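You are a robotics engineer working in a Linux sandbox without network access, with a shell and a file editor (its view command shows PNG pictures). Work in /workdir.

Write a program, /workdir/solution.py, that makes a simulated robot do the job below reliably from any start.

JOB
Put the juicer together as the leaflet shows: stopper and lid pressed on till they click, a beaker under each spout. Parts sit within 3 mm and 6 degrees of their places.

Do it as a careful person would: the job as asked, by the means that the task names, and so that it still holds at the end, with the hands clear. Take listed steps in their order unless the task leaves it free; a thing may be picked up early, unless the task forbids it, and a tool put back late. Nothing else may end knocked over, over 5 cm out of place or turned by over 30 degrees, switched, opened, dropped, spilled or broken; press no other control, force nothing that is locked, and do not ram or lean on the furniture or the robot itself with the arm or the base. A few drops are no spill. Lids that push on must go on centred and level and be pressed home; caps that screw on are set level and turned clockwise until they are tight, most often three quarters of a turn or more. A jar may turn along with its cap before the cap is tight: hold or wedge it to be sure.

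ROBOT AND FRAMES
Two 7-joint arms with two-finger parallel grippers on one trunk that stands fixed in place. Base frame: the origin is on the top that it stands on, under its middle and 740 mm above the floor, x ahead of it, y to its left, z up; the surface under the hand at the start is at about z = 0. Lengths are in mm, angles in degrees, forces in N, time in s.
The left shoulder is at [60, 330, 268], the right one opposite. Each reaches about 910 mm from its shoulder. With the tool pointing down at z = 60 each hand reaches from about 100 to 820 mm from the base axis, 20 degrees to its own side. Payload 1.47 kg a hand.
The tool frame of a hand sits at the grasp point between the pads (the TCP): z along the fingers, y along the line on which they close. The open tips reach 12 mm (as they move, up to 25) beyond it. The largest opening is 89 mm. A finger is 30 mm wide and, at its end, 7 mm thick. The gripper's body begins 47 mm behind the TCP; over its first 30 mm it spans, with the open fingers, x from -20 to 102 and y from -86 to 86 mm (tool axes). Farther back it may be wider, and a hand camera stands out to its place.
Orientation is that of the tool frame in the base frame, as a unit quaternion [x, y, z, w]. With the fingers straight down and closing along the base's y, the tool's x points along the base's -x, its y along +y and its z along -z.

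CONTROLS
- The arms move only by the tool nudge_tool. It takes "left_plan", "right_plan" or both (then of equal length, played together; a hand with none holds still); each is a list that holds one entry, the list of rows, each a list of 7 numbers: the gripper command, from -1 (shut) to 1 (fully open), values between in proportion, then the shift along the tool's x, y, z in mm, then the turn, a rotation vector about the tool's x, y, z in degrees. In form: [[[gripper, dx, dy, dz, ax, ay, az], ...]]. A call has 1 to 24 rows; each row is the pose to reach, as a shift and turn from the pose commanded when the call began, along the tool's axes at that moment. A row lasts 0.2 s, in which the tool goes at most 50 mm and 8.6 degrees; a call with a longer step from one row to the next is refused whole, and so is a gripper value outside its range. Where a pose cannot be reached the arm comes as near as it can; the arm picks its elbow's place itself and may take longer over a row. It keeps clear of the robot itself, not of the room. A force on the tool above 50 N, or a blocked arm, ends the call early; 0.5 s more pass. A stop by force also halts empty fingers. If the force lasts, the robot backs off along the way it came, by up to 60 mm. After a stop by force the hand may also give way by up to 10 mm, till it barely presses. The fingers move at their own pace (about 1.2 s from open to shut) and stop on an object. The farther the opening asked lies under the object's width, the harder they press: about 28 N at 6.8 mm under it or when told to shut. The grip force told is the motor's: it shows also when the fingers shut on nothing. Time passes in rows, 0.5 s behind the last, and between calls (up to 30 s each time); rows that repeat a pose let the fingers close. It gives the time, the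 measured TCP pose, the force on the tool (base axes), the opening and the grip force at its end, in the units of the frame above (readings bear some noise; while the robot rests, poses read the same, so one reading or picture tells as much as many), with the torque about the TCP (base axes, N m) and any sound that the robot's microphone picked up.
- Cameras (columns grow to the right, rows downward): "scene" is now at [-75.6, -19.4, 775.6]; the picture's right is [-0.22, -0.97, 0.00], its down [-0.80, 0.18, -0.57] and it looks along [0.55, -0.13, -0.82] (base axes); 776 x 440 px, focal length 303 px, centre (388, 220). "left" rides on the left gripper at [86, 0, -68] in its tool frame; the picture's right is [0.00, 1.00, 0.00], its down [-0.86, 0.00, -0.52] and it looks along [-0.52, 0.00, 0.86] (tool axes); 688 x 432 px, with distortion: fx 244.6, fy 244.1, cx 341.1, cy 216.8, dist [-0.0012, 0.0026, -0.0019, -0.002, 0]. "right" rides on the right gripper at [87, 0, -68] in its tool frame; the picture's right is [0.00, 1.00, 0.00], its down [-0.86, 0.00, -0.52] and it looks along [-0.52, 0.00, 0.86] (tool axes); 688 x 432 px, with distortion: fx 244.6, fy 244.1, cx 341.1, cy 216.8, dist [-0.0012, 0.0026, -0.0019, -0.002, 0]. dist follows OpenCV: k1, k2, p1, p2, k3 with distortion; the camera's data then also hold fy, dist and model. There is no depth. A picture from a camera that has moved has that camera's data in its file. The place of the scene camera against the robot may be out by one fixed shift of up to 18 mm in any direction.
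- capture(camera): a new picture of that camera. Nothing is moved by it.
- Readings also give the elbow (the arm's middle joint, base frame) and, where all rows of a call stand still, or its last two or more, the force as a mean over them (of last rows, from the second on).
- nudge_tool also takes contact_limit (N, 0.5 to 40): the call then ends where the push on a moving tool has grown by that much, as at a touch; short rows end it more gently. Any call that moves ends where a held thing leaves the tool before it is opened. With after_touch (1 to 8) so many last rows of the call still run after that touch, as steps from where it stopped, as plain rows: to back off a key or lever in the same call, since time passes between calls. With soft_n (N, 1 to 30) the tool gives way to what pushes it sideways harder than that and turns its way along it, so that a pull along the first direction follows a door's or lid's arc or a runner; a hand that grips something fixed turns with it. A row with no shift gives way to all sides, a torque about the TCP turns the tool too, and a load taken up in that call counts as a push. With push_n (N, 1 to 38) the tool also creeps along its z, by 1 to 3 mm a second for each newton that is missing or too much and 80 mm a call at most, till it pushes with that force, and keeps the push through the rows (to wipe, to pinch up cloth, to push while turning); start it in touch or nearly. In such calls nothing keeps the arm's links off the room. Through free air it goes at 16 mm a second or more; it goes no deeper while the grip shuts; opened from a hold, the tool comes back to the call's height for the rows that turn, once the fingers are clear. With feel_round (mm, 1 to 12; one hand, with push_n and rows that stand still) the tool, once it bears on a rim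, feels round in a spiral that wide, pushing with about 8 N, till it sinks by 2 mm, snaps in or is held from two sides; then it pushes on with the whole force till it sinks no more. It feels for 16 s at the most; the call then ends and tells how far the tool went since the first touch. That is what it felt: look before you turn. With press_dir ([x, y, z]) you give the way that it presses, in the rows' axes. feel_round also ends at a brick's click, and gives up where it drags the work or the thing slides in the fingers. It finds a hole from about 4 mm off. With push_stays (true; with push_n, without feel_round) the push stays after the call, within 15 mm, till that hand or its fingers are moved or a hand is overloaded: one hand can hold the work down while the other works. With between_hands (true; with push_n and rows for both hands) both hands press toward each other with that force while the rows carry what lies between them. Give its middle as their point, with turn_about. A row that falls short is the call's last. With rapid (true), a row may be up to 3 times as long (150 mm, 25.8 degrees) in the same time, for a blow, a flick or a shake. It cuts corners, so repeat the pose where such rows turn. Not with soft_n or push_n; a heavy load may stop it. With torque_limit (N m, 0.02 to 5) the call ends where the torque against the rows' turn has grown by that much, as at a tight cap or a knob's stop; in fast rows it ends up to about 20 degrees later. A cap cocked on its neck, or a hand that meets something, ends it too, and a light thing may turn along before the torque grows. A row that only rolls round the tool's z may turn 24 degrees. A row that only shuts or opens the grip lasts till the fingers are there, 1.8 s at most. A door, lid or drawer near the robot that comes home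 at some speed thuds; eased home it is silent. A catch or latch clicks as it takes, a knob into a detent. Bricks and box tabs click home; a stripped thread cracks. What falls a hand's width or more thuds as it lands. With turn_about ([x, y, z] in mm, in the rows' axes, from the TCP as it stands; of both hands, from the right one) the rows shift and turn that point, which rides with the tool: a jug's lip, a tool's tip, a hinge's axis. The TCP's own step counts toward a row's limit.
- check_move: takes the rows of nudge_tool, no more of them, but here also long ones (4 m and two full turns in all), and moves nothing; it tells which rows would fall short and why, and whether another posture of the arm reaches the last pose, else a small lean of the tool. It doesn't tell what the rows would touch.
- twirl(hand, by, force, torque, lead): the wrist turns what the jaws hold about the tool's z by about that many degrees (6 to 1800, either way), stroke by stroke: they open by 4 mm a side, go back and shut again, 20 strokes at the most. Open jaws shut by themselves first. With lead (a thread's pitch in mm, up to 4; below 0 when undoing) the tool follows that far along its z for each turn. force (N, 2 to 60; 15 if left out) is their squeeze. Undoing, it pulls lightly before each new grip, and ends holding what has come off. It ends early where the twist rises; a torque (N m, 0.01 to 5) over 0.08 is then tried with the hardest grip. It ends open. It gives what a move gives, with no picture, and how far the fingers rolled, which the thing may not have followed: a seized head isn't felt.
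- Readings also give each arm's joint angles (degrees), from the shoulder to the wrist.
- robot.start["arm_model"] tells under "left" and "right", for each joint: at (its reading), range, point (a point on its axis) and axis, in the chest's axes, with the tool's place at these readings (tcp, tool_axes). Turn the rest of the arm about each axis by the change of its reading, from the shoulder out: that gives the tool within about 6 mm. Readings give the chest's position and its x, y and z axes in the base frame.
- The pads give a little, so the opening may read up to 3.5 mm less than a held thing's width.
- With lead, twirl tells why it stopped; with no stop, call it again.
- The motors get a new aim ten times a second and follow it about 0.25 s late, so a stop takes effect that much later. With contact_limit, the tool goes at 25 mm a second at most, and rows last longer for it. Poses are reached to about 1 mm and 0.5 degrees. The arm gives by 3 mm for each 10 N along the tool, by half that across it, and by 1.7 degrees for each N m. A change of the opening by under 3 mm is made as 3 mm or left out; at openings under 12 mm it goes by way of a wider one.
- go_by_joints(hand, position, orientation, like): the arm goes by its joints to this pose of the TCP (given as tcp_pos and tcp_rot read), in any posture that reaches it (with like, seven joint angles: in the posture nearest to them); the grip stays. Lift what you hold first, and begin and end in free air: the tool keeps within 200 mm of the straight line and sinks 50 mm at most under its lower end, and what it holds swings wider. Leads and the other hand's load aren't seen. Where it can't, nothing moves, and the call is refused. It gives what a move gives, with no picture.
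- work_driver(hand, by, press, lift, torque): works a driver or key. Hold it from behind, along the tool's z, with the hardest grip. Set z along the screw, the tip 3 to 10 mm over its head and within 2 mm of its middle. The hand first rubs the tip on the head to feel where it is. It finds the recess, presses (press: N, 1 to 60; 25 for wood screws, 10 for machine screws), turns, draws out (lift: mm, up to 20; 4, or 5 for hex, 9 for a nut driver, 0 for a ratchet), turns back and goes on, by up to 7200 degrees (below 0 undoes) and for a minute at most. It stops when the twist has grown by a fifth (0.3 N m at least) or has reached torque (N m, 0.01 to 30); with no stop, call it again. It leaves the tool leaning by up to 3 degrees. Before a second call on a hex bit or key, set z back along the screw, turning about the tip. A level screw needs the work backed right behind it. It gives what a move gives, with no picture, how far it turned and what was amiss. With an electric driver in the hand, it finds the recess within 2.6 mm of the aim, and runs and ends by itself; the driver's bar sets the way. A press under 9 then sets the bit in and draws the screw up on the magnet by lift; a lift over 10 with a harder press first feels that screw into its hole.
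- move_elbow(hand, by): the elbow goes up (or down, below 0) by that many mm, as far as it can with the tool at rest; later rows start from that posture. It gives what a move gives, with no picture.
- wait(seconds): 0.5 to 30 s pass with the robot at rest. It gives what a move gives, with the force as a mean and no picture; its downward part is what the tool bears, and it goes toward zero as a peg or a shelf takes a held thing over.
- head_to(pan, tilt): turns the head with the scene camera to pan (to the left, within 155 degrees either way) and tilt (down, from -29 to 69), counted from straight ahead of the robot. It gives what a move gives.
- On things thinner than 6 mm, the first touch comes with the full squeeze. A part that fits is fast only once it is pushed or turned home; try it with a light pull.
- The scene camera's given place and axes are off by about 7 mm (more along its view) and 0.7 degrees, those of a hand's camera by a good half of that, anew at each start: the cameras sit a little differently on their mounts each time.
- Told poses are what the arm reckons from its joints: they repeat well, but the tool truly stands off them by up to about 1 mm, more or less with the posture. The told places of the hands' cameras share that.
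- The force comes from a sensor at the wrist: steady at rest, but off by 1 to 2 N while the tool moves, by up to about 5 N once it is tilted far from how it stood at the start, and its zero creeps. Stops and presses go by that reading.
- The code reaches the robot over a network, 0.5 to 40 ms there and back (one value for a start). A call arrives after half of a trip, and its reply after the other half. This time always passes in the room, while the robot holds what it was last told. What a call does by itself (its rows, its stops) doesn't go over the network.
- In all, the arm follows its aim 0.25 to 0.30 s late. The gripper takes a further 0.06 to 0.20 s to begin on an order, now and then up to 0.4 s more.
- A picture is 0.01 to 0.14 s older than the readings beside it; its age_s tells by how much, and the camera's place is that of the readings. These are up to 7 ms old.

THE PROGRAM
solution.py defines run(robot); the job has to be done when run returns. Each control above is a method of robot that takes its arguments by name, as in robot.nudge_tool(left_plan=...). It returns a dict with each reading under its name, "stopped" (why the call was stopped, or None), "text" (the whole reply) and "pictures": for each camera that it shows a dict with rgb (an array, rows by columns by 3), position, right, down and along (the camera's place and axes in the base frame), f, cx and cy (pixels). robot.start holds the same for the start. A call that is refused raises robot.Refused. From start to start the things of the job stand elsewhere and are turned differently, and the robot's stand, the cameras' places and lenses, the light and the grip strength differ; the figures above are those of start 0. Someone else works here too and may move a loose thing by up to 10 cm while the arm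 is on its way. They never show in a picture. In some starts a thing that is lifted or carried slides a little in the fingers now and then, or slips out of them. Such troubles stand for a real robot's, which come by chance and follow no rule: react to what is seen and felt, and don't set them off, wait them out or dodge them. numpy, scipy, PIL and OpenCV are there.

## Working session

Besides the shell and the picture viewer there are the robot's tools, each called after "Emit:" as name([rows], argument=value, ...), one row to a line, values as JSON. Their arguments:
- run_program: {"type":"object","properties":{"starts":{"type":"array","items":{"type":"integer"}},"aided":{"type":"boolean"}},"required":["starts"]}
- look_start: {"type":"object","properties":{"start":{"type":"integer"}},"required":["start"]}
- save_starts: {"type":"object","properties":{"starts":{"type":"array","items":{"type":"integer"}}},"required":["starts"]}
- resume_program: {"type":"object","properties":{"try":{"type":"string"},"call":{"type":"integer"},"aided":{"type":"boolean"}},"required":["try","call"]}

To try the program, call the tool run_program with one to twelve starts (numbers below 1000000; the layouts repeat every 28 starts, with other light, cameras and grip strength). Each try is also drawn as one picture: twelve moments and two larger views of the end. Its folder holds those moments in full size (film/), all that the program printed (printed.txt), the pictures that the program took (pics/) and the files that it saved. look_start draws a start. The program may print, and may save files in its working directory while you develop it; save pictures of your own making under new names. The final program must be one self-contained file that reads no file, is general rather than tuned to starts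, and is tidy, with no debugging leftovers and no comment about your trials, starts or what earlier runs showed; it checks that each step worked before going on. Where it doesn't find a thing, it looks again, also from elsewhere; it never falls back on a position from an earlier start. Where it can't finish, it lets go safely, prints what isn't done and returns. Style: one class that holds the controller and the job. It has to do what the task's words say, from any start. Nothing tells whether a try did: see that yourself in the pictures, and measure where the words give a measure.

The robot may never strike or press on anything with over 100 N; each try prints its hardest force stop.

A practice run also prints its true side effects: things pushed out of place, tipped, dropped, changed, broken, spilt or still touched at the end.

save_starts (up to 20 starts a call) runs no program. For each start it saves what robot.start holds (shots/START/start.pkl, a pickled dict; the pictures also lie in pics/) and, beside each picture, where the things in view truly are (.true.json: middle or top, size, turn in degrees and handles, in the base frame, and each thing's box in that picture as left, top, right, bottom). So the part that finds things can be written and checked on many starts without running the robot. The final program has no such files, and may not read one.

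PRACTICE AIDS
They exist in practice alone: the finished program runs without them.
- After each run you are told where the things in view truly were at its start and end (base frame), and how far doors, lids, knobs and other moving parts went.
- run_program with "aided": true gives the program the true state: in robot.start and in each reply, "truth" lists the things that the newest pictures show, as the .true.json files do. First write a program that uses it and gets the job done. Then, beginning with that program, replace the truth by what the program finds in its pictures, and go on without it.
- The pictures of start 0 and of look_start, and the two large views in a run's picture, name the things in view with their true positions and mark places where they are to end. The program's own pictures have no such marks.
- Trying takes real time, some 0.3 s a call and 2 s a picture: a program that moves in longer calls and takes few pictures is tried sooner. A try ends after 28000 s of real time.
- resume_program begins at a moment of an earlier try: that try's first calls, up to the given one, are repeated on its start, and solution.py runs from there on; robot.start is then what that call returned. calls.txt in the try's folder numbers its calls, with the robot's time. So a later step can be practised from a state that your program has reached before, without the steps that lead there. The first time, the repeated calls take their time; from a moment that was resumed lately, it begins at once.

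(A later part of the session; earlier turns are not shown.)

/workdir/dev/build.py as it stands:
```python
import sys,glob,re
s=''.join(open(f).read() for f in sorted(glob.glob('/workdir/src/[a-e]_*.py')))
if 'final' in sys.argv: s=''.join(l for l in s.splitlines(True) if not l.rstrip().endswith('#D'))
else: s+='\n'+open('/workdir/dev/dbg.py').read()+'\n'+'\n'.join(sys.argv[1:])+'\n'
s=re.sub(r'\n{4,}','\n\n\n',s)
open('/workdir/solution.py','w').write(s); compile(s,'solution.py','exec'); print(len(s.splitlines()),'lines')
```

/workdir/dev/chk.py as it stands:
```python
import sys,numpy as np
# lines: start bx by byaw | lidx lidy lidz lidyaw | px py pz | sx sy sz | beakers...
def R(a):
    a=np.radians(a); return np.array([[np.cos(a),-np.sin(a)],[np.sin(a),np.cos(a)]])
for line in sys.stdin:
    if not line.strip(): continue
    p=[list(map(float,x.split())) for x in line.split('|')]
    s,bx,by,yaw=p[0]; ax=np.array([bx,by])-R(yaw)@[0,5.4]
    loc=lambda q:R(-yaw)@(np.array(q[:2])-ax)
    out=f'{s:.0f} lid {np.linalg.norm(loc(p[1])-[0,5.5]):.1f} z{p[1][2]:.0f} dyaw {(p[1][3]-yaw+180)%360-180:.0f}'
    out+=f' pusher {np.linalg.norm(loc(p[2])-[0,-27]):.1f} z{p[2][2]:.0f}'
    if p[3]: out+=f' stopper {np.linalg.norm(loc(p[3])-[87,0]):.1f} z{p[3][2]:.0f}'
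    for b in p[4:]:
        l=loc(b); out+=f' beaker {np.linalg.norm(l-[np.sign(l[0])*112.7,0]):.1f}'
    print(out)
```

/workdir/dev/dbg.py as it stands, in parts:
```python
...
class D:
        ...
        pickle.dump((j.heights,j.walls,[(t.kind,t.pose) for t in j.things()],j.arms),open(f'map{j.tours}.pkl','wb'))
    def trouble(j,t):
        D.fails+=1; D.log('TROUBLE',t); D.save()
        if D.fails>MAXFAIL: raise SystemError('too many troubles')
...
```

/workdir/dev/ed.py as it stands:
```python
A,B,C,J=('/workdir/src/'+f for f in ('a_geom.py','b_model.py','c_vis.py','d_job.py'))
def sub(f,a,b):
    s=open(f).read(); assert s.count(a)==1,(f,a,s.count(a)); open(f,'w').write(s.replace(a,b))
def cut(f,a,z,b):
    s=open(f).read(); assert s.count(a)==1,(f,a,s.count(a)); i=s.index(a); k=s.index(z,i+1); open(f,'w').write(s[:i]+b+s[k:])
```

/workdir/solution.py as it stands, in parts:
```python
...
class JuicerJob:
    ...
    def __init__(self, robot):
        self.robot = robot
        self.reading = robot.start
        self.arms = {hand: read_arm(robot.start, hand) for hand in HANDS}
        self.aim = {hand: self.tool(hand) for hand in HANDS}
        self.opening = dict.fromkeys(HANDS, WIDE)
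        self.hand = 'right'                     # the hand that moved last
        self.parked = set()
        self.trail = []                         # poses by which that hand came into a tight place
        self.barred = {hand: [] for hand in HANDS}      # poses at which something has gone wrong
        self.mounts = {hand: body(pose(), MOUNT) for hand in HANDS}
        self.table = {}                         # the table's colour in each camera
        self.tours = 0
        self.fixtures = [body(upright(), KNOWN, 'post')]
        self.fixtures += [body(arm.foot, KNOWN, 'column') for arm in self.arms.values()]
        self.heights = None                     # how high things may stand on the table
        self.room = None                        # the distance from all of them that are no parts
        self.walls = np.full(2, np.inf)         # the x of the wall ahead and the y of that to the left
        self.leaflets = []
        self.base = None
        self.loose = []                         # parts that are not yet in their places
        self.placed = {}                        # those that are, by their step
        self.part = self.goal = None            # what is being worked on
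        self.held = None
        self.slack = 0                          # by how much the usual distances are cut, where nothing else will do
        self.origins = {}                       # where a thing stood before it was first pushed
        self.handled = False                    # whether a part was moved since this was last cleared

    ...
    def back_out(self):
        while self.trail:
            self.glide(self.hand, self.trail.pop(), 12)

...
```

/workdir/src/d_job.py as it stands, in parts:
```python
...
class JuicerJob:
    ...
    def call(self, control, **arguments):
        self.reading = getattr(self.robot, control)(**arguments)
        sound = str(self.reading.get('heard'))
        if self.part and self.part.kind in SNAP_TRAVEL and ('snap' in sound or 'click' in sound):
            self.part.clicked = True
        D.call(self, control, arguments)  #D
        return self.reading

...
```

Emit:
run_program(starts=[326,327,328,329,330,331,332,333,334,335,336,337])

```text
start 326: the program ran to its end; ended at 649 s after 421 calls; force stops 0; side effects: none; picture: runs/038_start326/film.png
truly, at the start (base frame, mm): juicer base middle [400.0, 55.0, 99.0], turned -1.0 degrees; juicer bowl middle [258.0, -303.0, 31.0], turned -175.0 degrees; wiper cage middle [434.0, 244.0, 36.0], turned 86.0 degrees; strainer middle [191.0, -100.0, 43.0], turned 71.0 degrees; auger middle [148.0, 172.0, 49.0], turned 2.0 degrees; pusher middle [319.0, 323.0, 39.0], turned -43.0 degrees; beaker middle [432.0, 351.0, 50.0], turned -85.0 degrees; beaker middle [279.0, -459.0, 50.0], turned 27.0 degrees; spout stopper middle [575.0, -47.0, 13.0], turned -158.0 degrees; juicer lid middle [473.0, -323.0, 58.0], turned 86.0 degrees; leaflet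 middle [614.0, 329.0, 133.0], turned -91.0 degrees; empty kale pouch middle [428.0, 470.0, 60.0], turned 0.0 degrees; empty carrot pouch middle [428.0, 555.0, 60.0], turned 0.0 degrees; empty carrot pouch middle [293.0, 470.0, 60.0], turned 0.0 degrees; stopper holder middle [483.0, -190.0, 8.0], turned -90.0 degrees; empty kale pouch middle [293.0, 555.0, 60.0], turned 0.0 degrees
truly, at the end (base frame, mm): juicer base middle [400.0, 55.0, 99.0], turned -1.0 degrees; juicer bowl middle [403.0, 57.0, 149.0], turned -1.0 degrees; wiper cage middle [401.0, 48.0, 159.0], turned -1.0 degrees; strainer middle [401.0, 48.0, 166.0], turned -153.0 degrees; auger middle [400.0, 50.0, 172.0], turned 2.0 degrees; pusher middle [401.0, 23.0, 268.0], turned -44.0 degrees; beaker middle [512.0, 48.0, 50.0], turned -4.0 degrees; beaker middle [287.0, 52.0, 50.0], turned -109.0 degrees; spout stopper middle [488.0, 48.0, 161.0], turned -144.0 degrees; juicer lid middle [401.0, 55.0, 232.0], turned 0.0 degrees; short divider middle [329.0, -760.0, 27.0], turned -90.0 degrees; chicken bite middle [223.0, -761.0, 20.0], turned -90.0 degrees; small croquette middle [223.0, -692.0, 17.0], turned -90.0 degrees; long divider middle [377.0, -760.0, 27.0], turned -90.0 degrees; rice roll slice middle [223.0, -828.0, 16.0], turned -90.0 degrees; chicken bite middle [143.0, -761.0, 20.0], turned -90.0 degrees
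The juicer is put together.

start 327: the program ran to its end; ended at 539 s after 361 calls; force stops 0; side effects: none; picture: runs/038_start327/film.png
truly, at the start (base frame, mm): juicer base middle [321.0, -116.0, 99.0], turned -24.0 degrees; juicer bowl middle [236.0, -414.0, 31.0], turned 84.0 degrees; wiper cage middle [248.0, 83.0, 36.0], turned -173.0 degrees; strainer middle [480.0, 86.0, 43.0], turned 170.0 degrees; auger middle [186.0, 216.0, 49.0], turned 172.0 degrees; pusher middle [282.0, 284.0, 39.0], turned 90.0 degrees; beaker middle [375.0, 136.0, 50.0], turned -77.0 degrees; beaker middle [484.0, -634.0, 50.0], turned -82.0 degrees; spout stopper middle [532.0, -200.0, 13.0], turned 130.0 degrees; juicer lid middle [455.0, -453.0, 58.0], turned -58.0 degrees; stopper holder middle [483.0, -290.0, 8.0], turned -90.0 degrees; empty kale pouch middle [428.0, 370.0, 60.0], turned 0.0 degrees; empty carrot pouch middle [293.0, 370.0, 60.0], turned 0.0 degrees; leaflet middle [649.0, 177.0, 133.0], turned -90.0 degrees; empty carrot pouch middle [428.0, 455.0, 60.0], turned 0.0 degrees; empty kale pouch middle [293.0, 455.0, 60.0], turned 0.0 degrees
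truly, at the end (base frame, mm): juicer base middle [321.0, -116.0, 99.0], turned -24.0 degrees; juicer bowl middle [324.0, -114.0, 149.0], turned -24.0 degrees; wiper cage middle [319.0, -120.0, 159.0], turned 155.0 degrees; strainer middle [320.0, -120.0, 166.0], turned -50.0 degrees; auger middle [319.0, -120.0, 172.0], turned -167.0 degrees; pusher middle [308.0, -144.0, 268.0], turned -127.0 degrees; beaker middle [422.0, -167.0, 50.0], turned 79.0 degrees; beaker middle [217.0, -73.0, 50.0], turned -31.0 degrees; spout stopper middle [398.0, -156.0, 161.0], turned 121.0 degrees; juicer lid middle [321.0, -116.0, 232.0], turned -25.0 degrees; small croquette middle [222.0, -792.0, 17.0], turned -90.0 degrees; blue bridge middle [240.0, 695.0, 5.0], turned -90.0 degrees; short divider middle [329.0, -860.0, 27.0], turned -90.0 degrees; chicken bite middle [223.0, -861.0, 20.0], turned -90.0 degrees; small croquette middle [142.0, -792.0, 17.0], turned -90.0 degrees; filling stand middle [357.0, 695.0, 71.0], turned -90.0 degrees
The juicer is put together.

start 328: the program ran to its end; ended at 690 s after 461 calls; force stops 0; side effects: none; picture: runs/038_start328/film.png
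truly, at the start (base frame, mm): juicer base middle [339.0, -23.0, 99.0], turned -79.0 degrees; juicer bowl middle [233.0, -396.0, 31.0], turned 86.0 degrees; wiper cage middle [405.0, 167.0, 36.0], turned -87.0 degrees; strainer middle [516.0, -177.0, 43.0], turned -3.0 degrees; auger middle [174.0, 111.0, 49.0], turned -61.0 degrees; pusher middle [237.0, 220.0, 39.0], turned 178.0 degrees; beaker middle [395.0, 281.0, 50.0], turned 144.0 degrees; beaker middle [377.0, -167.0, 50.0], turned 6.0 degrees; spout stopper middle [269.0, -222.0, 13.0], turned 132.0 degrees; juicer lid middle [424.0, -510.0, 58.0], turned -177.0 degrees; empty kale pouch middle [428.0, 370.0, 60.0], turned 0.0 degrees; empty carrot pouch middle [293.0, 370.0, 60.0], turned 0.0 degrees; empty carrot pouch middle [428.0, 455.0, 60.0], turned 0.0 degrees; leaflet middle [613.0, 198.0, 133.0], turned -92.0 degrees; empty kale pouch middle [293.0, 455.0, 60.0], turned 0.0 degrees; stopper holder middle [483.0, -290.0, 8.0], turned -90.0 degrees
truly, at the end (base frame, mm): juicer base middle [339.0, -23.0, 99.0], turned -79.0 degrees; juicer bowl middle [342.0, -25.0, 149.0], turned -79.0 degrees; wiper cage middle [334.0, -25.0, 159.0], turned -78.0 degrees; strainer middle [334.0, -26.0, 166.0], turned 83.0 degrees; auger middle [334.0, -25.0, 172.0], turned -139.0 degrees; pusher middle [308.0, -30.0, 268.0], turned -120.0 degrees; beaker middle [313.0, 86.0, 50.0], turned -21.0 degrees; beaker middle [356.0, -134.0, 50.0], turned 6.0 degrees; spout stopper middle [351.0, -109.0, 161.0], turned 145.0 degrees; juicer lid middle [339.0, -23.0, 232.0], turned -79.0 degrees; small croquette middle [222.0, -792.0, 17.0], turned -90.0 degrees; short divider middle [329.0, -860.0, 27.0], turned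 -90.0 degrees; chicken bite middle [223.0, -861.0, 20.0], turned -90.0 degrees; small croquette middle [142.0, -792.0, 17.0], turned -90.0 degrees; filling stand middle [357.0, 695.0, 71.0], turned -90.0 degrees; long divider middle [377.0, -860.0, 27.0], turned -90.0 degrees
cage: the fingers did not close on the cage
The juicer is put together.

start 329: the program ran to its end; ended at 555 s after 383 calls; force stops 0; side effects: none; picture: runs/038_start329/film.png
truly, at the start (base frame, mm): juicer base middle [241.0, -255.0, 99.0], turned 77.0 degrees; juicer bowl middle [182.0, -504.0, 31.0], turned 97.0 degrees; wiper cage middle [205.0, -31.0, 36.0], turned 39.0 degrees; strainer middle [444.0, -53.0, 43.0], turned 61.0 degrees; auger middle [280.0, 146.0, 49.0], turned 47.0 degrees; pusher middle [452.0, 183.0, 39.0], turned 129.0 degrees; beaker middle [428.0, 94.0, 50.0], turned -10.0 degrees; beaker middle [395.0, -561.0, 50.0], turned 123.0 degrees; spout stopper middle [411.0, -203.0, 13.0], turned 154.0 degrees; juicer lid middle [556.0, -224.0, 58.0], turned -59.0 degrees; stopper holder middle [483.0, -390.0, 8.0], turned -90.0 degrees; leaflet middle [642.0, 100.0, 133.0], turned -90.0 degrees; empty kale pouch middle [428.0, 270.0, 60.0], turned 0.0 degrees; empty carrot pouch middle [293.0, 270.0, 60.0], turned 0.0 degrees
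truly, at the end (base frame, mm): juicer base middle [241.0, -255.0, 99.0], turned 77.0 degrees; juicer bowl middle [238.0, -252.0, 149.0], turned 77.0 degrees; wiper cage middle [246.0, -257.0, 159.0], turned 78.0 degrees; strainer middle [245.0, -257.0, 166.0], turned 153.0 degrees; auger middle [245.0, -256.0, 172.0], turned -176.0 degrees; pusher middle [271.0, -261.0, 269.0], turned -166.0 degrees; beaker middle [269.0, -146.0, 50.0], turned -113.0 degrees; beaker middle [220.0, -365.0, 50.0], turned -145.0 degrees; spout stopper middle [264.0, -171.0, 161.0], turned 82.0 degrees; juicer lid middle [240.0, -255.0, 233.0], turned 78.0 degrees; small croquette middle [223.0, -892.0, 17.0], turned -90.0 degrees; blue bridge middle [240.0, 595.0, 5.0], turned -90.0 degrees; filling stand middle [357.0, 595.0, 71.0], turned -90.0 degrees; small croquette middle [143.0, -892.0, 17.0], turned -90.0 degrees
The juicer is put together.

start 330: the program ran to its end; ended at 543 s after 359 calls; force stops 0; side effects: none; picture: runs/038_start330/film.png
truly, at the start (base frame, mm): juicer base middle [508.0, -367.0, 99.0], turned -93.0 degrees; juicer bowl middle [193.0, -521.0, 31.0], turned 95.0 degrees; wiper cage middle [308.0, -150.0, 36.0], turned -95.0 degrees; strainer middle [456.0, -130.0, 43.0], turned 100.0 degrees; auger middle [201.0, 93.0, 49.0], turned 172.0 degrees; pusher middle [334.0, 80.0, 39.0], turned -48.0 degrees; beaker middle [450.0, 22.0, 50.0], turned -92.0 degrees; beaker middle [348.0, -543.0, 50.0], turned -43.0 degrees; spout stopper middle [497.0, -220.0, 13.0], turned -138.0 degrees; juicer lid middle [599.0, -609.0, 58.0], turned 77.0 degrees; leaflet middle [637.0, -5.0, 133.0], turned -92.0 degrees; empty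 kale pouch middle [428.0, 170.0, 60.0], turned 0.0 degrees; empty carrot pouch middle [293.0, 170.0, 60.0], turned 0.0 degrees; empty carrot pouch middle [428.0, 255.0, 60.0], turned 0.0 degrees; empty kale pouch middle [293.0, 255.0, 60.0], turned 0.0 degrees; stopper holder middle [483.0, -490.0, 8.0], turned -90.0 degrees
truly, at the end (base frame, mm): juicer base middle [508.0, -367.0, 99.0], turned -93.0 degrees; juicer bowl middle [510.0, -370.0, 149.0], turned -94.0 degrees; wiper cage middle [503.0, -367.0, 159.0], turned -93.0 degrees; strainer middle [503.0, -367.0, 166.0], turned 172.0 degrees; auger middle [503.0, -366.0, 172.0], turned 78.0 degrees; pusher middle [476.0, -364.0, 268.0], turned 23.0 degrees; beaker middle [509.0, -255.0, 50.0], turned -140.0 degrees; beaker middle [497.0, -479.0, 50.0], turned 44.0 degrees; spout stopper middle [497.0, -453.0, 161.0], turned -172.0 degrees; juicer lid middle [508.0, -367.0, 232.0], turned -94.0 degrees
The juicer is put together.

start 331: the program ran to its end; ended at 785 s after 479 calls; force stops 0; side effects: none; picture: runs/038_start331/film.png
truly, at the start (base frame, mm): juicer base middle [219.0, -80.0, 99.0], turned 158.0 degrees; juicer bowl middle [271.0, -322.0, 31.0], turned 157.0 degrees; wiper cage middle [91.0, 108.0, 36.0], turned -2.0 degrees; strainer middle [460.0, 115.0, 43.0], turned -112.0 degrees; auger middle [199.0, 278.0, 49.0], turned 98.0 degrees; pusher middle [336.0, 111.0, 39.0], turned -62.0 degrees; beaker middle [388.0, 280.0, 50.0], turned 152.0 degrees; beaker middle [288.0, -608.0, 50.0], turned 163.0 degrees; spout stopper middle [572.0, -241.0, 13.0], turned -140.0 degrees; juicer lid middle [599.0, -462.0, 58.0], turned 84.0 degrees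; empty kale pouch middle [428.0, 370.0, 60.0], turned 0.0 degrees; empty carrot pouch middle [293.0, 370.0, 60.0], turned 0.0 degrees; empty carrot pouch middle [428.0, 455.0, 60.0], turned 0.0 degrees; empty kale pouch middle [293.0, 455.0, 60.0], turned 0.0 degrees; leaflet middle [642.0, 200.0, 133.0], turned -90.0 degrees; stopper holder middle [483.0, -290.0, 8.0], turned -90.0 degrees
truly, at the end (base frame, mm): juicer base middle [257.0, -61.0, 99.0], turned 159.0 degrees; juicer bowl middle [254.0, -63.0, 149.0], turned 159.0 degrees; wiper cage middle [260.0, -57.0, 159.0], turned -21.0 degrees; strainer middle [261.0, -57.0, 166.0], turned 76.0 degrees; auger middle [260.0, -56.0, 172.0], turned -103.0 degrees; pusher middle [268.0, -31.0, 269.0], turned 6.0 degrees; beaker middle [154.0, -16.0, 50.0], turned -27.0 degrees; beaker middle [364.0, -99.0, 50.0], turned 98.0 degrees; spout stopper middle [178.0, -26.0, 161.0], turned -176.0 degrees; juicer lid middle [257.0, -61.0, 233.0], turned 158.0 degrees; small croquette middle [223.0, -792.0, 17.0], turned -90.0 degrees; short divider middle [329.0, -860.0, 27.0], turned -90.0 degrees; chicken bite middle [223.0, -861.0, 20.0], turned -90.0 degrees; small croquette middle [143.0, -792.0, 17.0], turned -90.0 degrees; filling stand middle [357.0, 695.0, 71.0], turned -90.0 degrees; long divider middle [377.0, -860.0, 27.0], turned -90.0 degrees
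The juicer is put together.

start 332: the program ran to its end; ended at 593 s after 388 calls; force stops 0; side effects: none; picture: runs/038_start332/film.png
truly, at the start (base frame, mm): juicer base middle [346.0, -233.0, 99.0], turned 12.0 degrees; juicer bowl middle [374.0, -617.0, 31.0], turned 108.0 degrees; wiper cage middle [154.0, -110.0, 36.0], turned -42.0 degrees; strainer middle [427.0, -27.0, 43.0], turned -157.0 degrees; auger middle [126.0, 137.0, 49.0], turned 78.0 degrees; pusher middle [331.0, 154.0, 39.0], turned -136.0 degrees; beaker middle [428.0, 175.0, 50.0], turned 78.0 degrees; beaker middle [306.0, -415.0, 50.0], turned -33.0 degrees; spout stopper middle [495.0, -206.0, 13.0], turned -113.0 degrees; juicer lid middle [581.0, -558.0, 58.0], turned 92.0 degrees; stopper holder middle [483.0, -390.0, 8.0], turned -90.0 degrees; empty carrot pouch middle [293.0, 270.0, 60.0], turned 0.0 degrees; empty kale pouch middle [428.0, 270.0, 60.0], turned 0.0 degrees; leaflet middle [626.0, 75.0, 133.0], turned -90.0 degrees
truly, at the end (base frame, mm): juicer base middle [346.0, -233.0, 99.0], turned 12.0 degrees; juicer bowl middle [347.0, -230.0, 149.0], turned 11.0 degrees; wiper cage middle [347.0, -239.0, 159.0], turned -168.0 degrees; strainer middle [347.0, -239.0, 166.0], turned -101.0 degrees; auger middle [347.0, -238.0, 172.0], turned 89.0 degrees; pusher middle [352.0, -264.0, 268.0], turned 11.0 degrees; beaker middle [237.0, -261.0, 50.0], turned -87.0 degrees; beaker middle [457.0, -215.0, 50.0], turned 69.0 degrees; juicer lid middle [345.0, -233.0, 232.0], turned 12.0 degrees; small croquette middle [223.0, -892.0, 17.0], turned -90.0 degrees; blue bridge middle [240.0, 595.0, 5.0], turned -90.0 degrees; filling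 stand middle [357.0, 595.0, 71.0], turned -90.0 degrees; small croquette middle [143.0, -892.0, 17.0], turned -90.0 degrees
The juicer is put together.

start 333: the program ran to its end; ended at 566 s after 377 calls; force stops 0; side effects: none; picture: runs/038_start333/film.png
truly, at the start (base frame, mm): juicer base middle [336.0, 46.0, 99.0], turned -83.0 degrees; juicer bowl middle [147.0, -144.0, 31.0], turned 168.0 degrees; wiper cage middle [150.0, 135.0, 36.0], turned 73.0 degrees; strainer middle [383.0, 270.0, 43.0], turned 141.0 degrees; auger middle [201.0, 439.0, 49.0], turned 75.0 degrees; pusher middle [379.0, 410.0, 39.0], turned 1.0 degrees; beaker middle [467.0, 441.0, 50.0], turned 1.0 degrees; beaker middle [344.0, -446.0, 50.0], turned -126.0 degrees; spout stopper middle [325.0, 166.0, 13.0], turned 144.0 degrees; juicer lid middle [554.0, -273.0, 58.0], turned 20.0 degrees; empty kale pouch middle [428.0, 520.0, 60.0], turned 0.0 degrees; empty carrot pouch middle [293.0, 520.0, 60.0], turned 0.0 degrees; empty carrot pouch middle [428.0, 605.0, 60.0], turned 0.0 degrees; stopper holder middle [483.0, -140.0, 8.0], turned -90.0 degrees; empty kale pouch middle [293.0, 605.0, 60.0], turned 0.0 degrees; leaflet middle [635.0, 395.0, 133.0], turned -89.0 degrees
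truly, at the end (base frame, mm): juicer base middle [336.0, 46.0, 99.0], turned -83.0 degrees; juicer bowl middle [339.0, 44.0, 149.0], turned -83.0 degrees; pusher middle [304.0, 43.0, 268.0], turned 173.0 degrees; beaker middle [317.0, 157.0, 50.0], turned 173.0 degrees; beaker middle [345.0, -67.0, 50.0], turned -179.0 degrees; spout stopper middle [342.0, -40.0, 161.0], turned -133.0 degrees; juicer lid middle [336.0, 47.0, 232.0], turned -83.0 degrees; short divider middle [329.0, -710.0, 27.0], turned -90.0 degrees; empty kale pouch middle [293.0, 605.0, 60.0], turned 0.0 degrees; chicken bite middle [223.0, -711.0, 20.0], turned -90.0 degrees; rice roll slice middle [223.0, -778.0, 16.0], turned -90.0 degrees; long divider middle [377.0, -710.0, 27.0], turned -90.0 degrees; chicken bite middle [143.0, -711.0, 20.0], turned -90.0 degrees; small croquette middle [222.0, -642.0, 17.0], turned -90.0 degrees; rice roll slice middle [143.0, -778.0, 16.0], turned -90.0 degrees; steel food tray middle [183.0, -710.0, 6.0], turned -90.0 degrees
The juicer is put together.

start 334: the program ran to its end; ended at 671 s after 460 calls; force stops 0; side effects: none; picture: runs/038_start334/film.png
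truly, at the start (base frame, mm): juicer base middle [287.0, 143.0, 99.0], turned -112.0 degrees; juicer bowl middle [206.0, -156.0, 31.0], turned -149.0 degrees; wiper cage middle [256.0, 360.0, 36.0], turned 177.0 degrees; strainer middle [529.0, 56.0, 43.0], turned -10.0 degrees; auger middle [420.0, 463.0, 49.0], turned 45.0 degrees; pusher middle [491.0, 323.0, 39.0], turned 25.0 degrees; beaker middle [481.0, 230.0, 50.0], turned -110.0 degrees; beaker middle [433.0, -384.0, 50.0], turned -8.0 degrees; spout stopper middle [407.0, -3.0, 13.0], turned 73.0 degrees; juicer lid middle [440.0, -225.0, 58.0], turned 176.0 degrees; stopper holder middle [483.0, -90.0, 8.0], turned -90.0 degrees; empty carrot pouch middle [293.0, 570.0, 60.0], turned 0.0 degrees; empty kale pouch middle [428.0, 570.0, 60.0], turned 0.0 degrees; empty kale pouch middle [293.0, 655.0, 60.0], turned 0.0 degrees; empty carrot pouch middle [428.0, 655.0, 60.0], turned 0.0 degrees; leaflet middle [642.0, 400.0, 133.0], turned -90.0 degrees
truly, at the end (base frame, mm): juicer base middle [287.0, 143.0, 99.0], turned -112.0 degrees; juicer bowl middle [288.0, 140.0, 149.0], turned -111.0 degrees; pusher middle [258.0, 154.0, 269.0], turned 134.0 degrees; beaker middle [242.0, 41.0, 50.0], turned -109.0 degrees; beaker middle [323.0, 249.0, 50.0], turned -76.0 degrees; spout stopper middle [251.0, 63.0, 161.0], turned -37.0 degrees; juicer lid middle [287.0, 143.0, 233.0], turned -111.0 degrees; empty kale pouch middle [293.0, 655.0, 60.0], turned 0.0 degrees; rice roll slice middle [223.0, -728.0, 16.0], turned -90.0 degrees; short divider middle [329.0, -660.0, 27.0], turned -90.0 degrees; chicken bite middle [223.0, -661.0, 20.0], turned -90.0 degrees; rice roll slice middle [143.0,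 -728.0, 16.0], turned -90.0 degrees; long divider middle [377.0, -660.0, 27.0], turned -90.0 degrees; chicken bite middle [143.0, -661.0, 20.0], turned -90.0 degrees; empty carrot pouch middle [428.0, 655.0, 60.0], turned 0.0 degrees; steel food tray middle [183.0, -660.0, 6.0], turned -90.0 degrees
The juicer is put together.

start 335: the program ran to its end; ended at 744 s after 437 calls; force stops 0; side effects: none; picture: runs/038_start335/film.png
truly, at the start (base frame, mm): juicer base middle [562.0, -255.0, 99.0], turned -179.0 degrees; juicer bowl middle [259.0, -455.0, 31.0], turned 93.0 degrees; wiper cage middle [211.0, -80.0, 36.0], turned -98.0 degrees; strainer middle [413.0, -63.0, 43.0], turned -12.0 degrees; auger middle [299.0, 163.0, 49.0], turned -56.0 degrees; pusher middle [402.0, 143.0, 39.0], turned -133.0 degrees; beaker middle [492.0, 166.0, 50.0], turned -161.0 degrees; beaker middle [285.0, -636.0, 50.0], turned 155.0 degrees; spout stopper middle [240.0, -244.0, 13.0], turned -11.0 degrees; juicer lid middle [470.0, -534.0, 58.0], turned -16.0 degrees; empty kale pouch middle [428.0, 270.0, 60.0], turned 0.0 degrees; empty carrot pouch middle [293.0, 270.0, 60.0], turned 0.0 degrees; leaflet middle [642.0, 100.0, 133.0], turned -90.0 degrees; stopper holder middle [483.0, -390.0, 8.0], turned -90.0 degrees; empty carrot pouch middle [428.0, 355.0, 60.0], turned 0.0 degrees; empty kale pouch middle [293.0, 355.0, 60.0], turned 0.0 degrees
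truly, at the end (base frame, mm): juicer base middle [533.0, -222.0, 99.0], turned 179.0 degrees; juicer bowl middle [531.0, -224.0, 149.0], turned 179.0 degrees; wiper cage middle [534.0, -216.0, 159.0], turned -2.0 degrees; strainer middle [534.0, -215.0, 166.0], turned -164.0 degrees; auger middle [534.0, -217.0, 172.0], turned 129.0 degrees; pusher middle [535.0, -190.0, 268.0], turned 98.0 degrees; beaker middle [422.0, -214.0, 50.0], turned 109.0 degrees; spout stopper middle [447.0, -215.0, 161.0], turned -58.0 degrees; juicer lid middle [533.0, -222.0, 232.0], turned 178.0 degrees; small croquette middle [223.0, -892.0, 17.0], turned -90.0 degrees; blue bridge middle [240.0, 595.0, 5.0], turned -90.0 degrees; filling stand middle [357.0, 595.0, 71.0], turned -90.0 degrees; small croquette middle [143.0, -892.0, 17.0], turned -90.0 degrees
The juicer is put together.

start 336: the program ran to its end; ended at 795 s after 472 calls; force stops 0; side effects: none; picture: runs/038_start336/film.png
truly, at the start (base frame, mm): juicer base middle [522.0, -141.0, 99.0], turned 73.0 degrees; juicer bowl middle [226.0, -372.0, 31.0], turned 111.0 degrees; wiper cage middle [278.0, 41.0, 36.0], turned 115.0 degrees; strainer middle [456.0, 32.0, 43.0], turned -160.0 degrees; auger middle [265.0, 278.0, 49.0], turned -114.0 degrees; pusher middle [419.0, 176.0, 39.0], turned -171.0 degrees; beaker middle [415.0, 293.0, 50.0], turned -172.0 degrees; beaker middle [246.0, -569.0, 50.0], turned 116.0 degrees; spout stopper middle [370.0, -198.0, 13.0], turned 141.0 degrees; juicer lid middle [487.0, -452.0, 58.0], turned 139.0 degrees; empty carrot pouch middle [293.0, 370.0, 60.0], turned 0.0 degrees; empty kale pouch middle [428.0, 370.0, 60.0], turned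 0.0 degrees; stopper holder middle [483.0, -290.0, 8.0], turned -90.0 degrees; leaflet middle [642.0, 200.0, 133.0], turned -90.0 degrees; empty kale pouch middle [293.0, 455.0, 60.0], turned 0.0 degrees; empty carrot pouch middle [428.0, 455.0, 60.0], turned 0.0 degrees
truly, at the end (base frame, mm): juicer base middle [531.0, -158.0, 99.0], turned 73.0 degrees; juicer bowl middle [530.0, -156.0, 149.0], turned 73.0 degrees; wiper cage middle [537.0, -161.0, 159.0], turned 74.0 degrees; strainer middle [536.0, -160.0, 166.0], turned 64.0 degrees; auger middle [536.0, -161.0, 172.0], turned -41.0 degrees; pusher middle [561.0, -168.0, 269.0], turned -38.0 degrees; beaker middle [569.0, -52.0, 50.0], turned 24.0 degrees; beaker middle [503.0, -267.0, 50.0], turned 56.0 degrees; spout stopper middle [562.0, -77.0, 161.0], turned -27.0 degrees; juicer lid middle [531.0, -158.0, 233.0], turned 73.0 degrees; small croquette middle [223.0, -792.0, 17.0], turned -90.0 degrees; blue bridge middle [240.0, 695.0, 5.0], turned -90.0 degrees; short divider middle [329.0, -860.0, 27.0], turned -90.0 degrees; chicken bite middle [223.0, -861.0, 20.0], turned -90.0 degrees; filling stand middle [357.0, 695.0, 71.0], turned -90.0 degrees; small croquette middle [143.0, -792.0, 17.0], turned -90.0 degrees
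The juicer is put together.

start 337: the program ran to its end; ended at 575 s after 390 calls; force stops 0; side effects: none; picture: runs/038_start337/film.png
truly, at the start (base frame, mm): juicer base middle [410.0, -253.0, 99.0], turned 72.0 degrees; juicer bowl middle [129.0, -498.0, 31.0], turned 7.0 degrees; wiper cage middle [79.0, -151.0, 36.0], turned 29.0 degrees; strainer middle [381.0, -42.0, 43.0], turned 43.0 degrees; auger middle [222.0, 179.0, 49.0], turned 85.0 degrees; pusher middle [356.0, 88.0, 39.0], turned 131.0 degrees; beaker middle [484.0, 140.0, 50.0], turned 101.0 degrees; beaker middle [392.0, -611.0, 50.0], turned -90.0 degrees; spout stopper middle [299.0, -428.0, 13.0], turned -120.0 degrees; juicer lid middle [510.0, -518.0, 58.0], turned -6.0 degrees; small croquette middle [222.0, -892.0, 17.0], turned -90.0 degrees; small croquette middle [142.0, -892.0, 17.0], turned -90.0 degrees; leaflet middle [649.0, 89.0, 133.0], turned -91.0 degrees; chicken bite middle [223.0, -961.0, 20.0], turned -90.0 degrees; short divider middle [329.0, -960.0, 27.0], turned -90.0 degrees; chicken bite middle [143.0, -961.0, 20.0], turned -90.0 degrees
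truly, at the end (base frame, mm): juicer base middle [410.0, -253.0, 99.0], turned 71.0 degrees; juicer bowl middle [409.0, -250.0, 149.0], turned 71.0 degrees; wiper cage middle [416.0, -254.0, 159.0], turned 71.0 degrees; strainer middle [416.0, -255.0, 166.0], turned 39.0 degrees; auger middle [415.0, -254.0, 172.0], turned 156.0 degrees; pusher middle [440.0, -263.0, 268.0], turned -64.0 degrees; beaker middle [452.0, -148.0, 50.0], turned -23.0 degrees; beaker middle [380.0, -361.0, 50.0], turned -19.0 degrees; spout stopper middle [444.0, -173.0, 161.0], turned 86.0 degrees; juicer lid middle [411.0, -253.0, 232.0], turned 72.0 degrees; small croquette middle [222.0, -892.0, 17.0], turned -90.0 degrees; filling stand middle [357.0, 595.0, 71.0], turned -90.0 degrees; small croquette middle [142.0, -892.0, 17.0], turned -90.0 degrees
The juicer is put together.
```

```bash
cd /workdir && cp solution.py dev/solution_038.py; python3 dev/chk.py <<'E'
326 400 55 -1|401 55 232 0|401 23 268|488 48 161|512 48|287 52
327 321 -116 -24|321 -116 232 -25|308 -144 268|398 -156 161|422 -167|217 -73
328 339 -23 -79|339 -23 232 -79|308 -30 268|351 -109 161|313 86|356 -134
329 241 -255 77.4|240 -255 233 78|271 -261 269|264 -171 161|269 -146|220 -365
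330 508 -367 -93.3|508 -367 232 -94|476 -364 268|497 -453 161|509 -255|497 -479
331 257 -61 159|257 -61 233 158|268 -31 269|178 -26 161|154 -16|364 -99
332 346 -233 12|345 -233 232 12|352 -264 268||237 -261|457 -215
333 336 46 -82.6|336 47 232 -83|304 43 268|342 -40 161|317 157|345 -67
334 287 143 -111.6|287 143 233 -111|258 154 269|251 63 161|242 41|323 249
335 533 -222 179|533 -222 232 178|535 -190 268|447 -215 161|422 -214
336 531 -158 73|531 -158 233 73|561 -168 269|562 -77 161|569 -52|503 -267
337 410 -253 71.4|411 -253 232 72|440 -263 268|444 -173 161|452 -148|380 -361
E
for s in 326 327 328 329 330 331 332 333 334 335 336 337; do echo -n "$s: "; grep -E "sits beaker" runs/038_start$s/dbg.txt | sed -E 's/.*(\[[^]]*\]) tilt.*/\1/' | tr -d '\n'; grep "   base \[" runs/038_start$s/dbg.txt | tail -1; done; grep -B12 -A14 TROUBLE runs/038_start328/dbg.txt | cut -c1-200
```

```text
326 lid 1.0 z232 dyaw 1 pusher 1.6 z268 stopper 1.1 z161 beaker 0.7 beaker 0.5
327 lid 0.1 z232 dyaw -1 pusher 1.6 z268 stopper 0.4 z161 beaker 0.3 beaker 2.4
328 lid 0.1 z232 dyaw 0 pusher 1.1 z268 stopper 0.8 z161 beaker 1.0 beaker 1.0
329 lid 0.9 z233 dyaw 1 pusher 1.9 z269 stopper 1.3 z161 beaker 1.9 beaker 2.0
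330 lid 0.1 z232 dyaw -1 pusher 1.2 z268 stopper 0.8 z161 beaker 0.8 beaker 0.9
331 lid 0.1 z233 dyaw -1 pusher 0.7 z269 stopper 1.3 z161 beaker 0.5 beaker 2.7
332 lid 1.0 z232 dyaw 0 pusher 1.0 z268 beaker 0.7 beaker 0.4
333 lid 1.0 z232 dyaw -0 pusher 1.2 z268 stopper 1.0 z161 beaker 0.9 beaker 0.6
334 lid 0.1 z233 dyaw 1 pusher 1.5 z269 stopper 1.5 z161 beaker 1.7 beaker 0.9
335 lid 0.1 z232 dyaw -1 pusher 1.5 z268 stopper 0.9 z161 beaker 1.7
336 lid 0.1 z233 dyaw 0 pusher 1.1 z269 stopper 0.7 z161 beaker 0.2 beaker 0.4
337 lid 1.1 z232 dyaw 1 pusher 0.8 z268 stopper 1.3 z161 beaker 0.9 beaker 1.0
326: [ 32.8 -30.6  -0. ][ 8.2 -8.2  0. ][-0.6  0.6  0. ][-1.4  0.6  0. ][-1.   0.1  0. ][-0.9  0.1  0. ][-0.9  0.5  0. ][418]    base [399.8  49.4] -0.96
327: [0.5 1.  0. ][-0.4  0.5  0. ][0.4 1.  0. ][359]    base [ 318.1 -119.9] -24.49
328: [11.1  3.8  0. ][-0.4  0.   0. ][1.8 1.2 0. ][ 0.8 -0.4 -0. ][-0.5  0.1  0. ][456]    base [334.1 -23.1] -79.11
329: [ 2.3  1.1 -0. ][ 0.5  0.7 -0. ][ 0.4  0.8 -0. ][-1.9  0.5 -0. ][-0.   1.1 -0. ][0.1 1.1 0. ][ 0.6  0.7 -0. ][379]    base [ 245.1 -257. ] 77.41
330: [-0.5  0.5  0. ][ 0.5 -0.7  0. ][-0.6  0.4  0. ][357]    base [ 502.2 -366.3] -93.44
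331: [  5.7 -45.1  -0. ][  1.7 -12.3  -0. ][0.2 0.6 0. ][-2.3  0.6 -0. ][-0.6  1.1 -0. ][-1.1  1.1 -0. ][-0.5  1.1 -0. ][ 0.3  0.6 -0. ][475]    base [259.4 -57.1] 158.86
332: [ 0.5 -0.2  0. ][-4.8 68.6  0. ][-0.5 11.2  0. ][-0.1  0.3  0. ][ 0.4 -0.3  0. ][386]    base [ 346.3 -238.9] 11.91
333: [ 0.8 -0.3  0. ][0.5 0.1 0. ][ 1.  -0.4  0. ][375]    base [329.6  44.8] -82.61
334: [ 1.4 -0.1 -0. ][-2.3  0.5 -0. ][-2.4  0.6 -0. ][-0.6  0.6 -0. ][-4.4  0.9 -0. ][-2.2  0.3 -0. ][ 0.  -0.4 -0. ][-0.8  0.4 -0. ][456]    base [282.5 148. ] -111.63
335: [-0.9 -0.6  0. ][ -2.7 109.5  -0. ][ 0.3 11.   0. ][ 0.2 -0.5  0. ][-0.9 -0.6  0. ][433]    base [ 532.7 -217. ] 178.84
336: [-1.1 70.3  0. ][-0.1 11.4  0. ][ 0.1 -0.5 -0. ][-1.2 -0.6 -0. ][-0.1  0.3  0. ][0.1 0.2 0. ][ 0.1 -0.4 -0. ][467]    base [ 535.8 -160.8] 73.12
337: [1.9 0.2 0. ][ 1.8 -0.4  0. ][ 0.4 -1.2  0. ][0.8 0.4 0. ][ 0.5 -1.2  0. ][386]    base [ 414.9 -253.4] 71.76
[100]   press 184.5 12.9
[101]   press 184.2 15.6
[102]   press 183.5 17.6
[103] heard snap
[103] LANDED left [ 1.5 -2.5 13.6 -0.7 -0.3  0.1] [ 54.9  11.4   1.  111.2   1.6  54.4 -37.9] None
[103]   press 182.8 19.2
[108] == done stopper clock 178.5 real 469 cpu 50
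[108]    base [332.9 -22.2] -79.12
[108] plan cage taking [2. 0.] setting [7.2 7.2]
[108]   -> left 7.2 lean 0 True
[113] track cage l [113] fit 0.78 w 2015 [-0.6  0.1 -0.  -0.  -0.  -0.3]
[116] track cage l [116] fit 0.76 w 2099 [-0.2 -0.2  0.  -0.  -0.  -0.1]
[121] TROUBLE the fingers did not close on the cage
[133] recognise cage 0.03@[410.9 160.7  35.5]t0 0.78@[312.9 132.   35.5]t0 0.11@[318.6 141.3  53.3]t89 0.00@[ 262.  -119.    53.3]t89 0.14@[290.3 396.8  53.3]t89 0.10@[288.2 498.4  53.3]t89
[133] plan cage taking [5.1 7.1] setting [7.2 7.2]
[133]   stop [ 200. -180.] 22.40414120699926
[133]   -> right 22.4 lean -10 False
[140] track cage r [140] fit 0.84 w 2175 [-0.2 -0.1  0.  -0.   0.  -0.5]
[143] track cage r [143] fit 0.79 w 2249 [ 0.  -0.2  0.  -0.   0.  -0.2]
[148] held cage gap 6.7 first 0.80 [-0.7 -0.7 -0.1  0.1 -0.1 -0.4]
[152] held cage gap 6.3 steady 0.85 [ 0.3  0.3  0.4 -0.  -0.   0.1]
[152] carry cage 1.0 turn 0 [ 0.  0. 34.] [ 0.  0. 34.]
[152] feeling [263.6 163.9 174.6] 4.9
[153] feeling [255.8 179.4 183.3] 4.9
[154] feeling [246.9 194.1 191.7] 4.9
[155] feeling [236.9 208.1 200.1] 4.9
[159] held cage gap 6.3 steady 0.90 [ 0.3 -0.2 -0.5 -0.2  0.   0. ]
```

```bash
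cd /workdir && for f in runs/02[0-9]*/dbg.txt runs/030*/dbg.txt runs/034*/dbg.txt runs/03[78]*/dbg.txt; do r=$(dirname $f); grep -A2 "held thing left" $f | grep -E "STOPPED|TROUBLE" | awk -v r=$(basename $r) '/STOPPED/{s=$0; sub(/.*measured one/,"",s); k=$3} /TROUBLE/{t=$0; sub(/.*TROUBLE/,"",t); print r,k,s,substr(t,1,40)}' | while read l; do echo "$l | $(tail -1 $r/printed.txt | cut -c1-30)"; done; done; ls -d runs/02[0-9]* runs/030* runs/034* runs/03[78]* | wc -l
```

```text
020_start149 go_by_joints  [285.6 195.4 329. ]  the right arm did not get there: stoppe | The juicer is put together.
020_start152 nudge_tool  [209.8 383.4 111.6]  the pusher did not come away | ABORT too many troubles
024_start178 go_by_joints  [156.9  44.2 277.8]  the left arm did not get there: stopped | Not done: stopper, cage, strai
024_start184 nudge_tool  [ 653.  -246.4  128.2]  the stopper did not come away | The juicer is put together.
024_start184 go_by_joints  [450.9  40.5 293.6]  the right arm did not get there: stoppe | The juicer is put together.
024_start184 nudge_tool  [ 220.  -121.8  141.1]  the auger did not come away | The juicer is put together.
024_start184 nudge_tool  [337.7  -0.3 192.8]  the auger did not come away | The juicer is put together.
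024_start184 go_by_joints  [206.2  87.5 227.8]  the left arm did not get there: stopped | The juicer is put together.
024_start192 nudge_tool  [128.  135.  193.1]  the auger did not come away | The juicer is put together.
025_start222 nudge_tool  [407.7  -3.9 127.9]  the stopper slipped out of the fingers | The juicer is put together.
027_start230 go_by_joints  [298.7 350.4 301.9]  the left arm did not get there: stopped | The juicer is put together.
027_start231 nudge_tool  [ 265.2 -754.5  102.3]  the bowl did not come away | The juicer is put together.
028_start275 nudge_tool  [387.9 279.4 132.3]  the beaker did not come away | The juicer is put together.
029_start270 nudge_tool  [149.1 167.5 193.2]  the auger did not come away | The juicer is put together.
029_start270 go_by_joints  [319.3 306.1 271. ]  the right arm did not get there: stoppe | The juicer is put together.
029_start275 nudge_tool  [ 337.2 -333.    97.5]  the bowl did not come away | ABORT too many troubles
029_start275 go_by_joints  [271.7 202.7 275.5]  the left arm did not get there: stopped | ABORT too many troubles
029_start277 go_by_joints  [ 375.7 -100.5  306.5]  the left arm did not get there: stopped | The juicer is put together.
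030_start284 go_by_joints  [ 516.7 -222.8  272.7]  the right arm did not get there: stoppe | The juicer is put together.
030_start290 nudge_tool  [493.4 146.3 127.9]  the strainer did not come away | The juicer is put together.
030_start290 nudge_tool  [384.6 165.4 122.6]  the beaker slipped out of the fingers | The juicer is put together.
034_start293 nudge_tool  [295.2 160.1 141.1]  the auger did not come away | ABORT too many troubles
034_start293 go_by_joints  [ 427.  -487.9  307.5]  the right arm did not get there: stoppe | ABORT too many troubles
034_start295 nudge_tool  [194.3 -56.4 264. ]  the bowl slipped out of the fingers | ABORT too many troubles
034_start297 go_by_joints  [ 351.5 -202.7  371.6]  the right arm did not get there: stoppe | The juicer is put together.
034_start310 go_by_joints  [166.8  70.8 305.1]  the right arm did not get there: stoppe | The juicer is put together.
034_start315 nudge_tool  [ 385.7 -312.5  185. ]  the strainer did not come away | The juicer is put together.
037_start293 nudge_tool  [ 290.9 -255.3  126.9]  the stopper did not come away | The juicer is put together.
037_start295 nudge_tool  [198.9 233.6 134. ]  the auger did not come away | The juicer is put together.
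037_start317 nudge_tool  [232.3 229.1 133.1]  the auger did not come away | The juicer is put together.
037_start317 go_by_joints  [203.2  79.8 308. ]  the right arm did not get there: stoppe | The juicer is put together.
115
```

```bash
cd /workdir && sed -n 296,330p src/c_vis.py; echo ......; sed -n 284,298p src/d_job.py; echo ......; cat dev/drop2.py; echo ....; cat dev/drop.py
```

```text
    offset = offsets[best[1]] + np.clip(0.125 * (before[best] - after[best]) / bend, -0.25, 0.25)
    found = pixels + normals * offset[:, None]
    weight = (merit[best] > 0) * np.maximum(aligned(picture, found, normals), 0) ** 2 * np.minimum(length / 6, 1)
    keep = weight > 0.02
    return points[keep], found[keep], normals[keep], weight[keep]


def edges_as_seen(picture, thing, others, reach):
    """A thing's edge pieces, each moved to where a picture shows it. They hold as long as it is seen from there."""
    points, found, normals, weight = match(picture, thing, others, reach)
    camera = inverse(thing.pose) @ camera_of(picture)
    scale = carry(inverse(camera), points)[:, 2:] / picture.focal
    shifts, steps = found - project(picture, camera, points), 6 * weight[:, None] * normals[:, ::-1] * (1, -1)
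    return points + (shifts * scale) @ camera[:3, :2].T, (steps * scale) @ camera[:3, :2].T


def levers(frame, points, pulls):
    """How residuals change with a small shift and turn of their points about a frame."""
    return np.hstack([pulls @ frame[:3, :3], np.radians(np.cross(points - frame[:3, 3], pulls) @ frame[:3, :3])])


def adjust(pairs, reach, cameras):
    """Moves things, and if asked the cameras too, till matched edges meet. Gives what is then sure of each."""
    moving = [thing for _, thing, _ in pairs]
    if cameras:
        moving += [picture.mount for picture, _, _ in pairs] + [picture.jitter for picture, _, _ in pairs]
    moving = list({id(thing): thing for thing in moving}.values())
    slot = {id(thing): np.arange(6) + 6 * i for i, thing in enumerate(moving)}
    for _ in range(3):
        normal = linalg.block_diag(*[thing.certainty for thing in moving])
        push = -normal @ np.concatenate([twist(inverse(thing.prior) @ thing.pose) for thing in moving])
        for picture, thing, (points, found, normals, weight) in pairs:
            camera, world = camera_of(picture), carry(thing.pose, points)
            error = ((project(picture, camera, world) - found) * normals).sum(1)
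            local = (world - camera[:3, 3]) @ camera[:3, :3]
......
        for number, (first, last) in enumerate(sorted(product(outs, ins), key=promise)):
            if first.cost + last.cost < least - 1 and (number < 25 or not best):
                across = self.leg(hand, first.joints[-1], last.joints[0], shell)
                cost = first.cost + across.cost + last.cost + 20 * (min(first.room[-1], last.room[0]) < ROOMY)
                if cost < least:
                    best, least = (first, across, last), cost
        D.route(hand, least, best)  #D
        if not best:
            raise RuntimeError(f'the {hand} hand has no free way there')
        legs = [leg for leg in best if leg is best[1] or np.ptp(leg.joints, axis=0).any()]
        legs[-1].tools[-1] = target
        return legs

    def follow(self, hand, leg):
        """Goes along a leg: by the joints if it is roomy and the arm agrees, else feeling its way."""
......
_take=JuicerJob.take
def take(self,part,hand,index):
    if not hasattr(self,'todrop'):
        self.rng=np.random.default_rng(int(abs(self.base.pose[0,3])*1000)); self.todrop={k:3 for k in DROPS}
    if has_fallen(part): self.todrop[part.kind]=0
    ok=_take(self,part,hand,index); rng=self.rng
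    if ok and self.todrop.get(part.kind):
        self.todrop[part.kind]-=1
        stop=self.free_spots(part,(380,rng.uniform(-400,100)))[0]
        fr=raised(seat(stop),rng.uniform(90,160))@upright(yaw=np.arange(0,360,15))@pose(turn=(rng.uniform(-30,30),rng.choice([-40,40]),0)); t=fr@inverse(self.held.place)
        c=self.rate(hand,t[:,None],hand_points(20),self.things()); t=t[(c+rng.uniform(0,3,len(c))).argmin()]
        self.travel(hand,t,0); self.grip(hand,part.grip.width+12); self.call('wait',seconds=3); self.grip(hand,0)
        put(part,t@self.held.place); D.log('DROPPED',part.kind,t[:3,3]); self.check_hold()
    return ok
JuicerJob.take=take
....
_take=JuicerJob.take
def take(self,part,hand,index):
    if not hasattr(self,'todrop'):
        rng=np.random.default_rng(int(abs(self.base.pose[0,3])*1000)); self.rng=rng
        self.todrop=set(DROPS or rng.choice(['stopper','cage','strainer','auger','pusher','beaker'],3,replace=False)); D.log('DROPS',self.todrop)
    ok=_take(self,part,hand,index)
    if ok and part.kind in self.todrop:
        self.todrop.discard(part.kind); opts=[]
        for stop in self.free_spots(part,middle(part.kind,part.pose)[:2],4,80):
            for yaw in range(0,360,45):
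                f=seat(stop)@upright(yaw=yaw)@pose(turn=(0,55,0)); f=raised(f,25-carry(f,part_points(part.kind))[:,2].min())
                turns=np.arange(0,360,15); fr=f@upright(yaw=turns)
                c=self.rate_ways(hand,part,fr,np.tile(self.held.place,(24,1,1)),np.tile(self.held.pinch,(24,1,1)),90,part.grip.leave)[0]
                if c.min()<30: opts.append(fr[c.argmin()])
            if opts: break
        if not opts: D.log('no drop'); return ok
        f=opts[self.rng.integers(len(opts))]; t=f@inverse(self.held.place)
        self.travel(hand,raised(t,70),0); self.glide(hand,t,10)
        self.grip(hand,min(part.grip.width+25,WIDE)); self.glide(hand,raised(t,110),10); self.grip(hand,0)
        put(part,raised(f,110)); D.log('DROPPED',part.kind,f[:3,3]); self.check_hold()
    return ok
JuicerJob.take=take
DROPS=None
```

```bash
cd /workdir && grep -n "RuntimeError\|Refused" src/d_job.py | grep -v "raise RuntimeError"; cat > dev/lint.py <<'E'
import ast,re,sys,collections
s=open('/workdir/solution.py').read(); t=ast.parse(s)
print('lines',len(s.splitlines()),'long',[i+1 for i,l in enumerate(s.splitlines()) if len(l)>120])
words=collections.Counter(re.findall(r'[A-Za-z_]\w*',s))
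defs=[n.name for n in ast.walk(t) if isinstance(n,(ast.FunctionDef,ast.ClassDef))]
defs+=[x.id for n in t.body if isinstance(n,ast.Assign) for tg in n.targets for x in ast.walk(tg) if isinstance(x,ast.Name)]
defs+=[a.asname or a.name for n in t.body if isinstance(n,(ast.Import,ast.ImportFrom)) for a in n.names]
print('unused',[d for d in defs if words[d]<2])
for f in ast.walk(t):
    if isinstance(f,ast.FunctionDef):
        st={n.id for n in ast.walk(f) if isinstance(n,ast.Name) and isinstance(n.ctx,ast.Store)}|{a.arg for a in f.args.args}
        ld={n.id for n in ast.walk(f) if isinstance(n,ast.Name) and isinstance(n.ctx,ast.Load)}
        u=st-ld-{'_','self'}
        if u: print('unused local',f.name,u)
attrs=collections.defaultdict(set)
for n in ast.walk(t):
    if isinstance(n,ast.Attribute): attrs[n.attr].add(type(n.ctx).__name__)
    if isinstance(n,ast.Call) and getattr(n.func,'id','')=='Record':
        for k in n.keywords: attrs[k.arg].add('Store')
print('never read',[a for a,c in attrs.items() if 'Load' not in c])
print('debug',re.findall(r'\bD\.\w+|open\(|pickle|truth',s))
E
PYTHONPATH=dev python3 - <<'E'
from ed import *
sub(J,"""        self.reading = getattr(self.robot, control)(**arguments)
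""","""        try:
            self.reading = getattr(self.robot, control)(**arguments)
        except self.robot.Refused as refusal:
            raise NotImplementedError(f'{control} was refused: {refusal}') from refusal
""") if 0 else None
E
python3 dev/build.py final && python3 dev/lint.py
```

```text
78:    """Drives the robot and keeps what is known about the parts. A step that fails raises RuntimeError."""
301:            with suppress(self.robot.Refused):
347:        except RuntimeError as trouble:
934:                except RuntimeError:
1107:            except RuntimeError as trouble:
1135:        except RuntimeError as trouble:
2211 lines
lines 2211 long []
unused ['__init__']
never read [None]
debug []
```

```bash
cd /workdir && PYTHONPATH=dev python3 - <<'E'
from ed import *
sub(J,"""        self.reading = robot.start
""","""        self.failures = RuntimeError, ValueError, robot.Refused
        self.reading = robot.start
""")
sub(J,"""                except RuntimeError:
                    self.back_out()
""","""                except self.failures:
                    self.back_out()
""")
sub(J,"""            except RuntimeError as trouble:
                print(f'{step[0]}: {trouble}')""","""            except self.failures as trouble:
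                print(f'{step[0]}: {trouble}')""")
sub(J,"""        except RuntimeError as trouble:
            print(f'The hands are not parked""","""        except self.failures as trouble:
            print(f'The hands are not parked""")
E
sed -i "s/def trouble(j,t):/def trouble(j,t):\n        if not isinstance(t,RuntimeError): import traceback; D.log('ODD',traceback.format_exc())/" dev/dbg.py
python3 dev/build.py final && python3 dev/lint.py && cp solution.py dev/solution_final_a.py
```

```text
2212 lines
lines 2212 long []
unused ['__init__']
never read [None]
debug []
```

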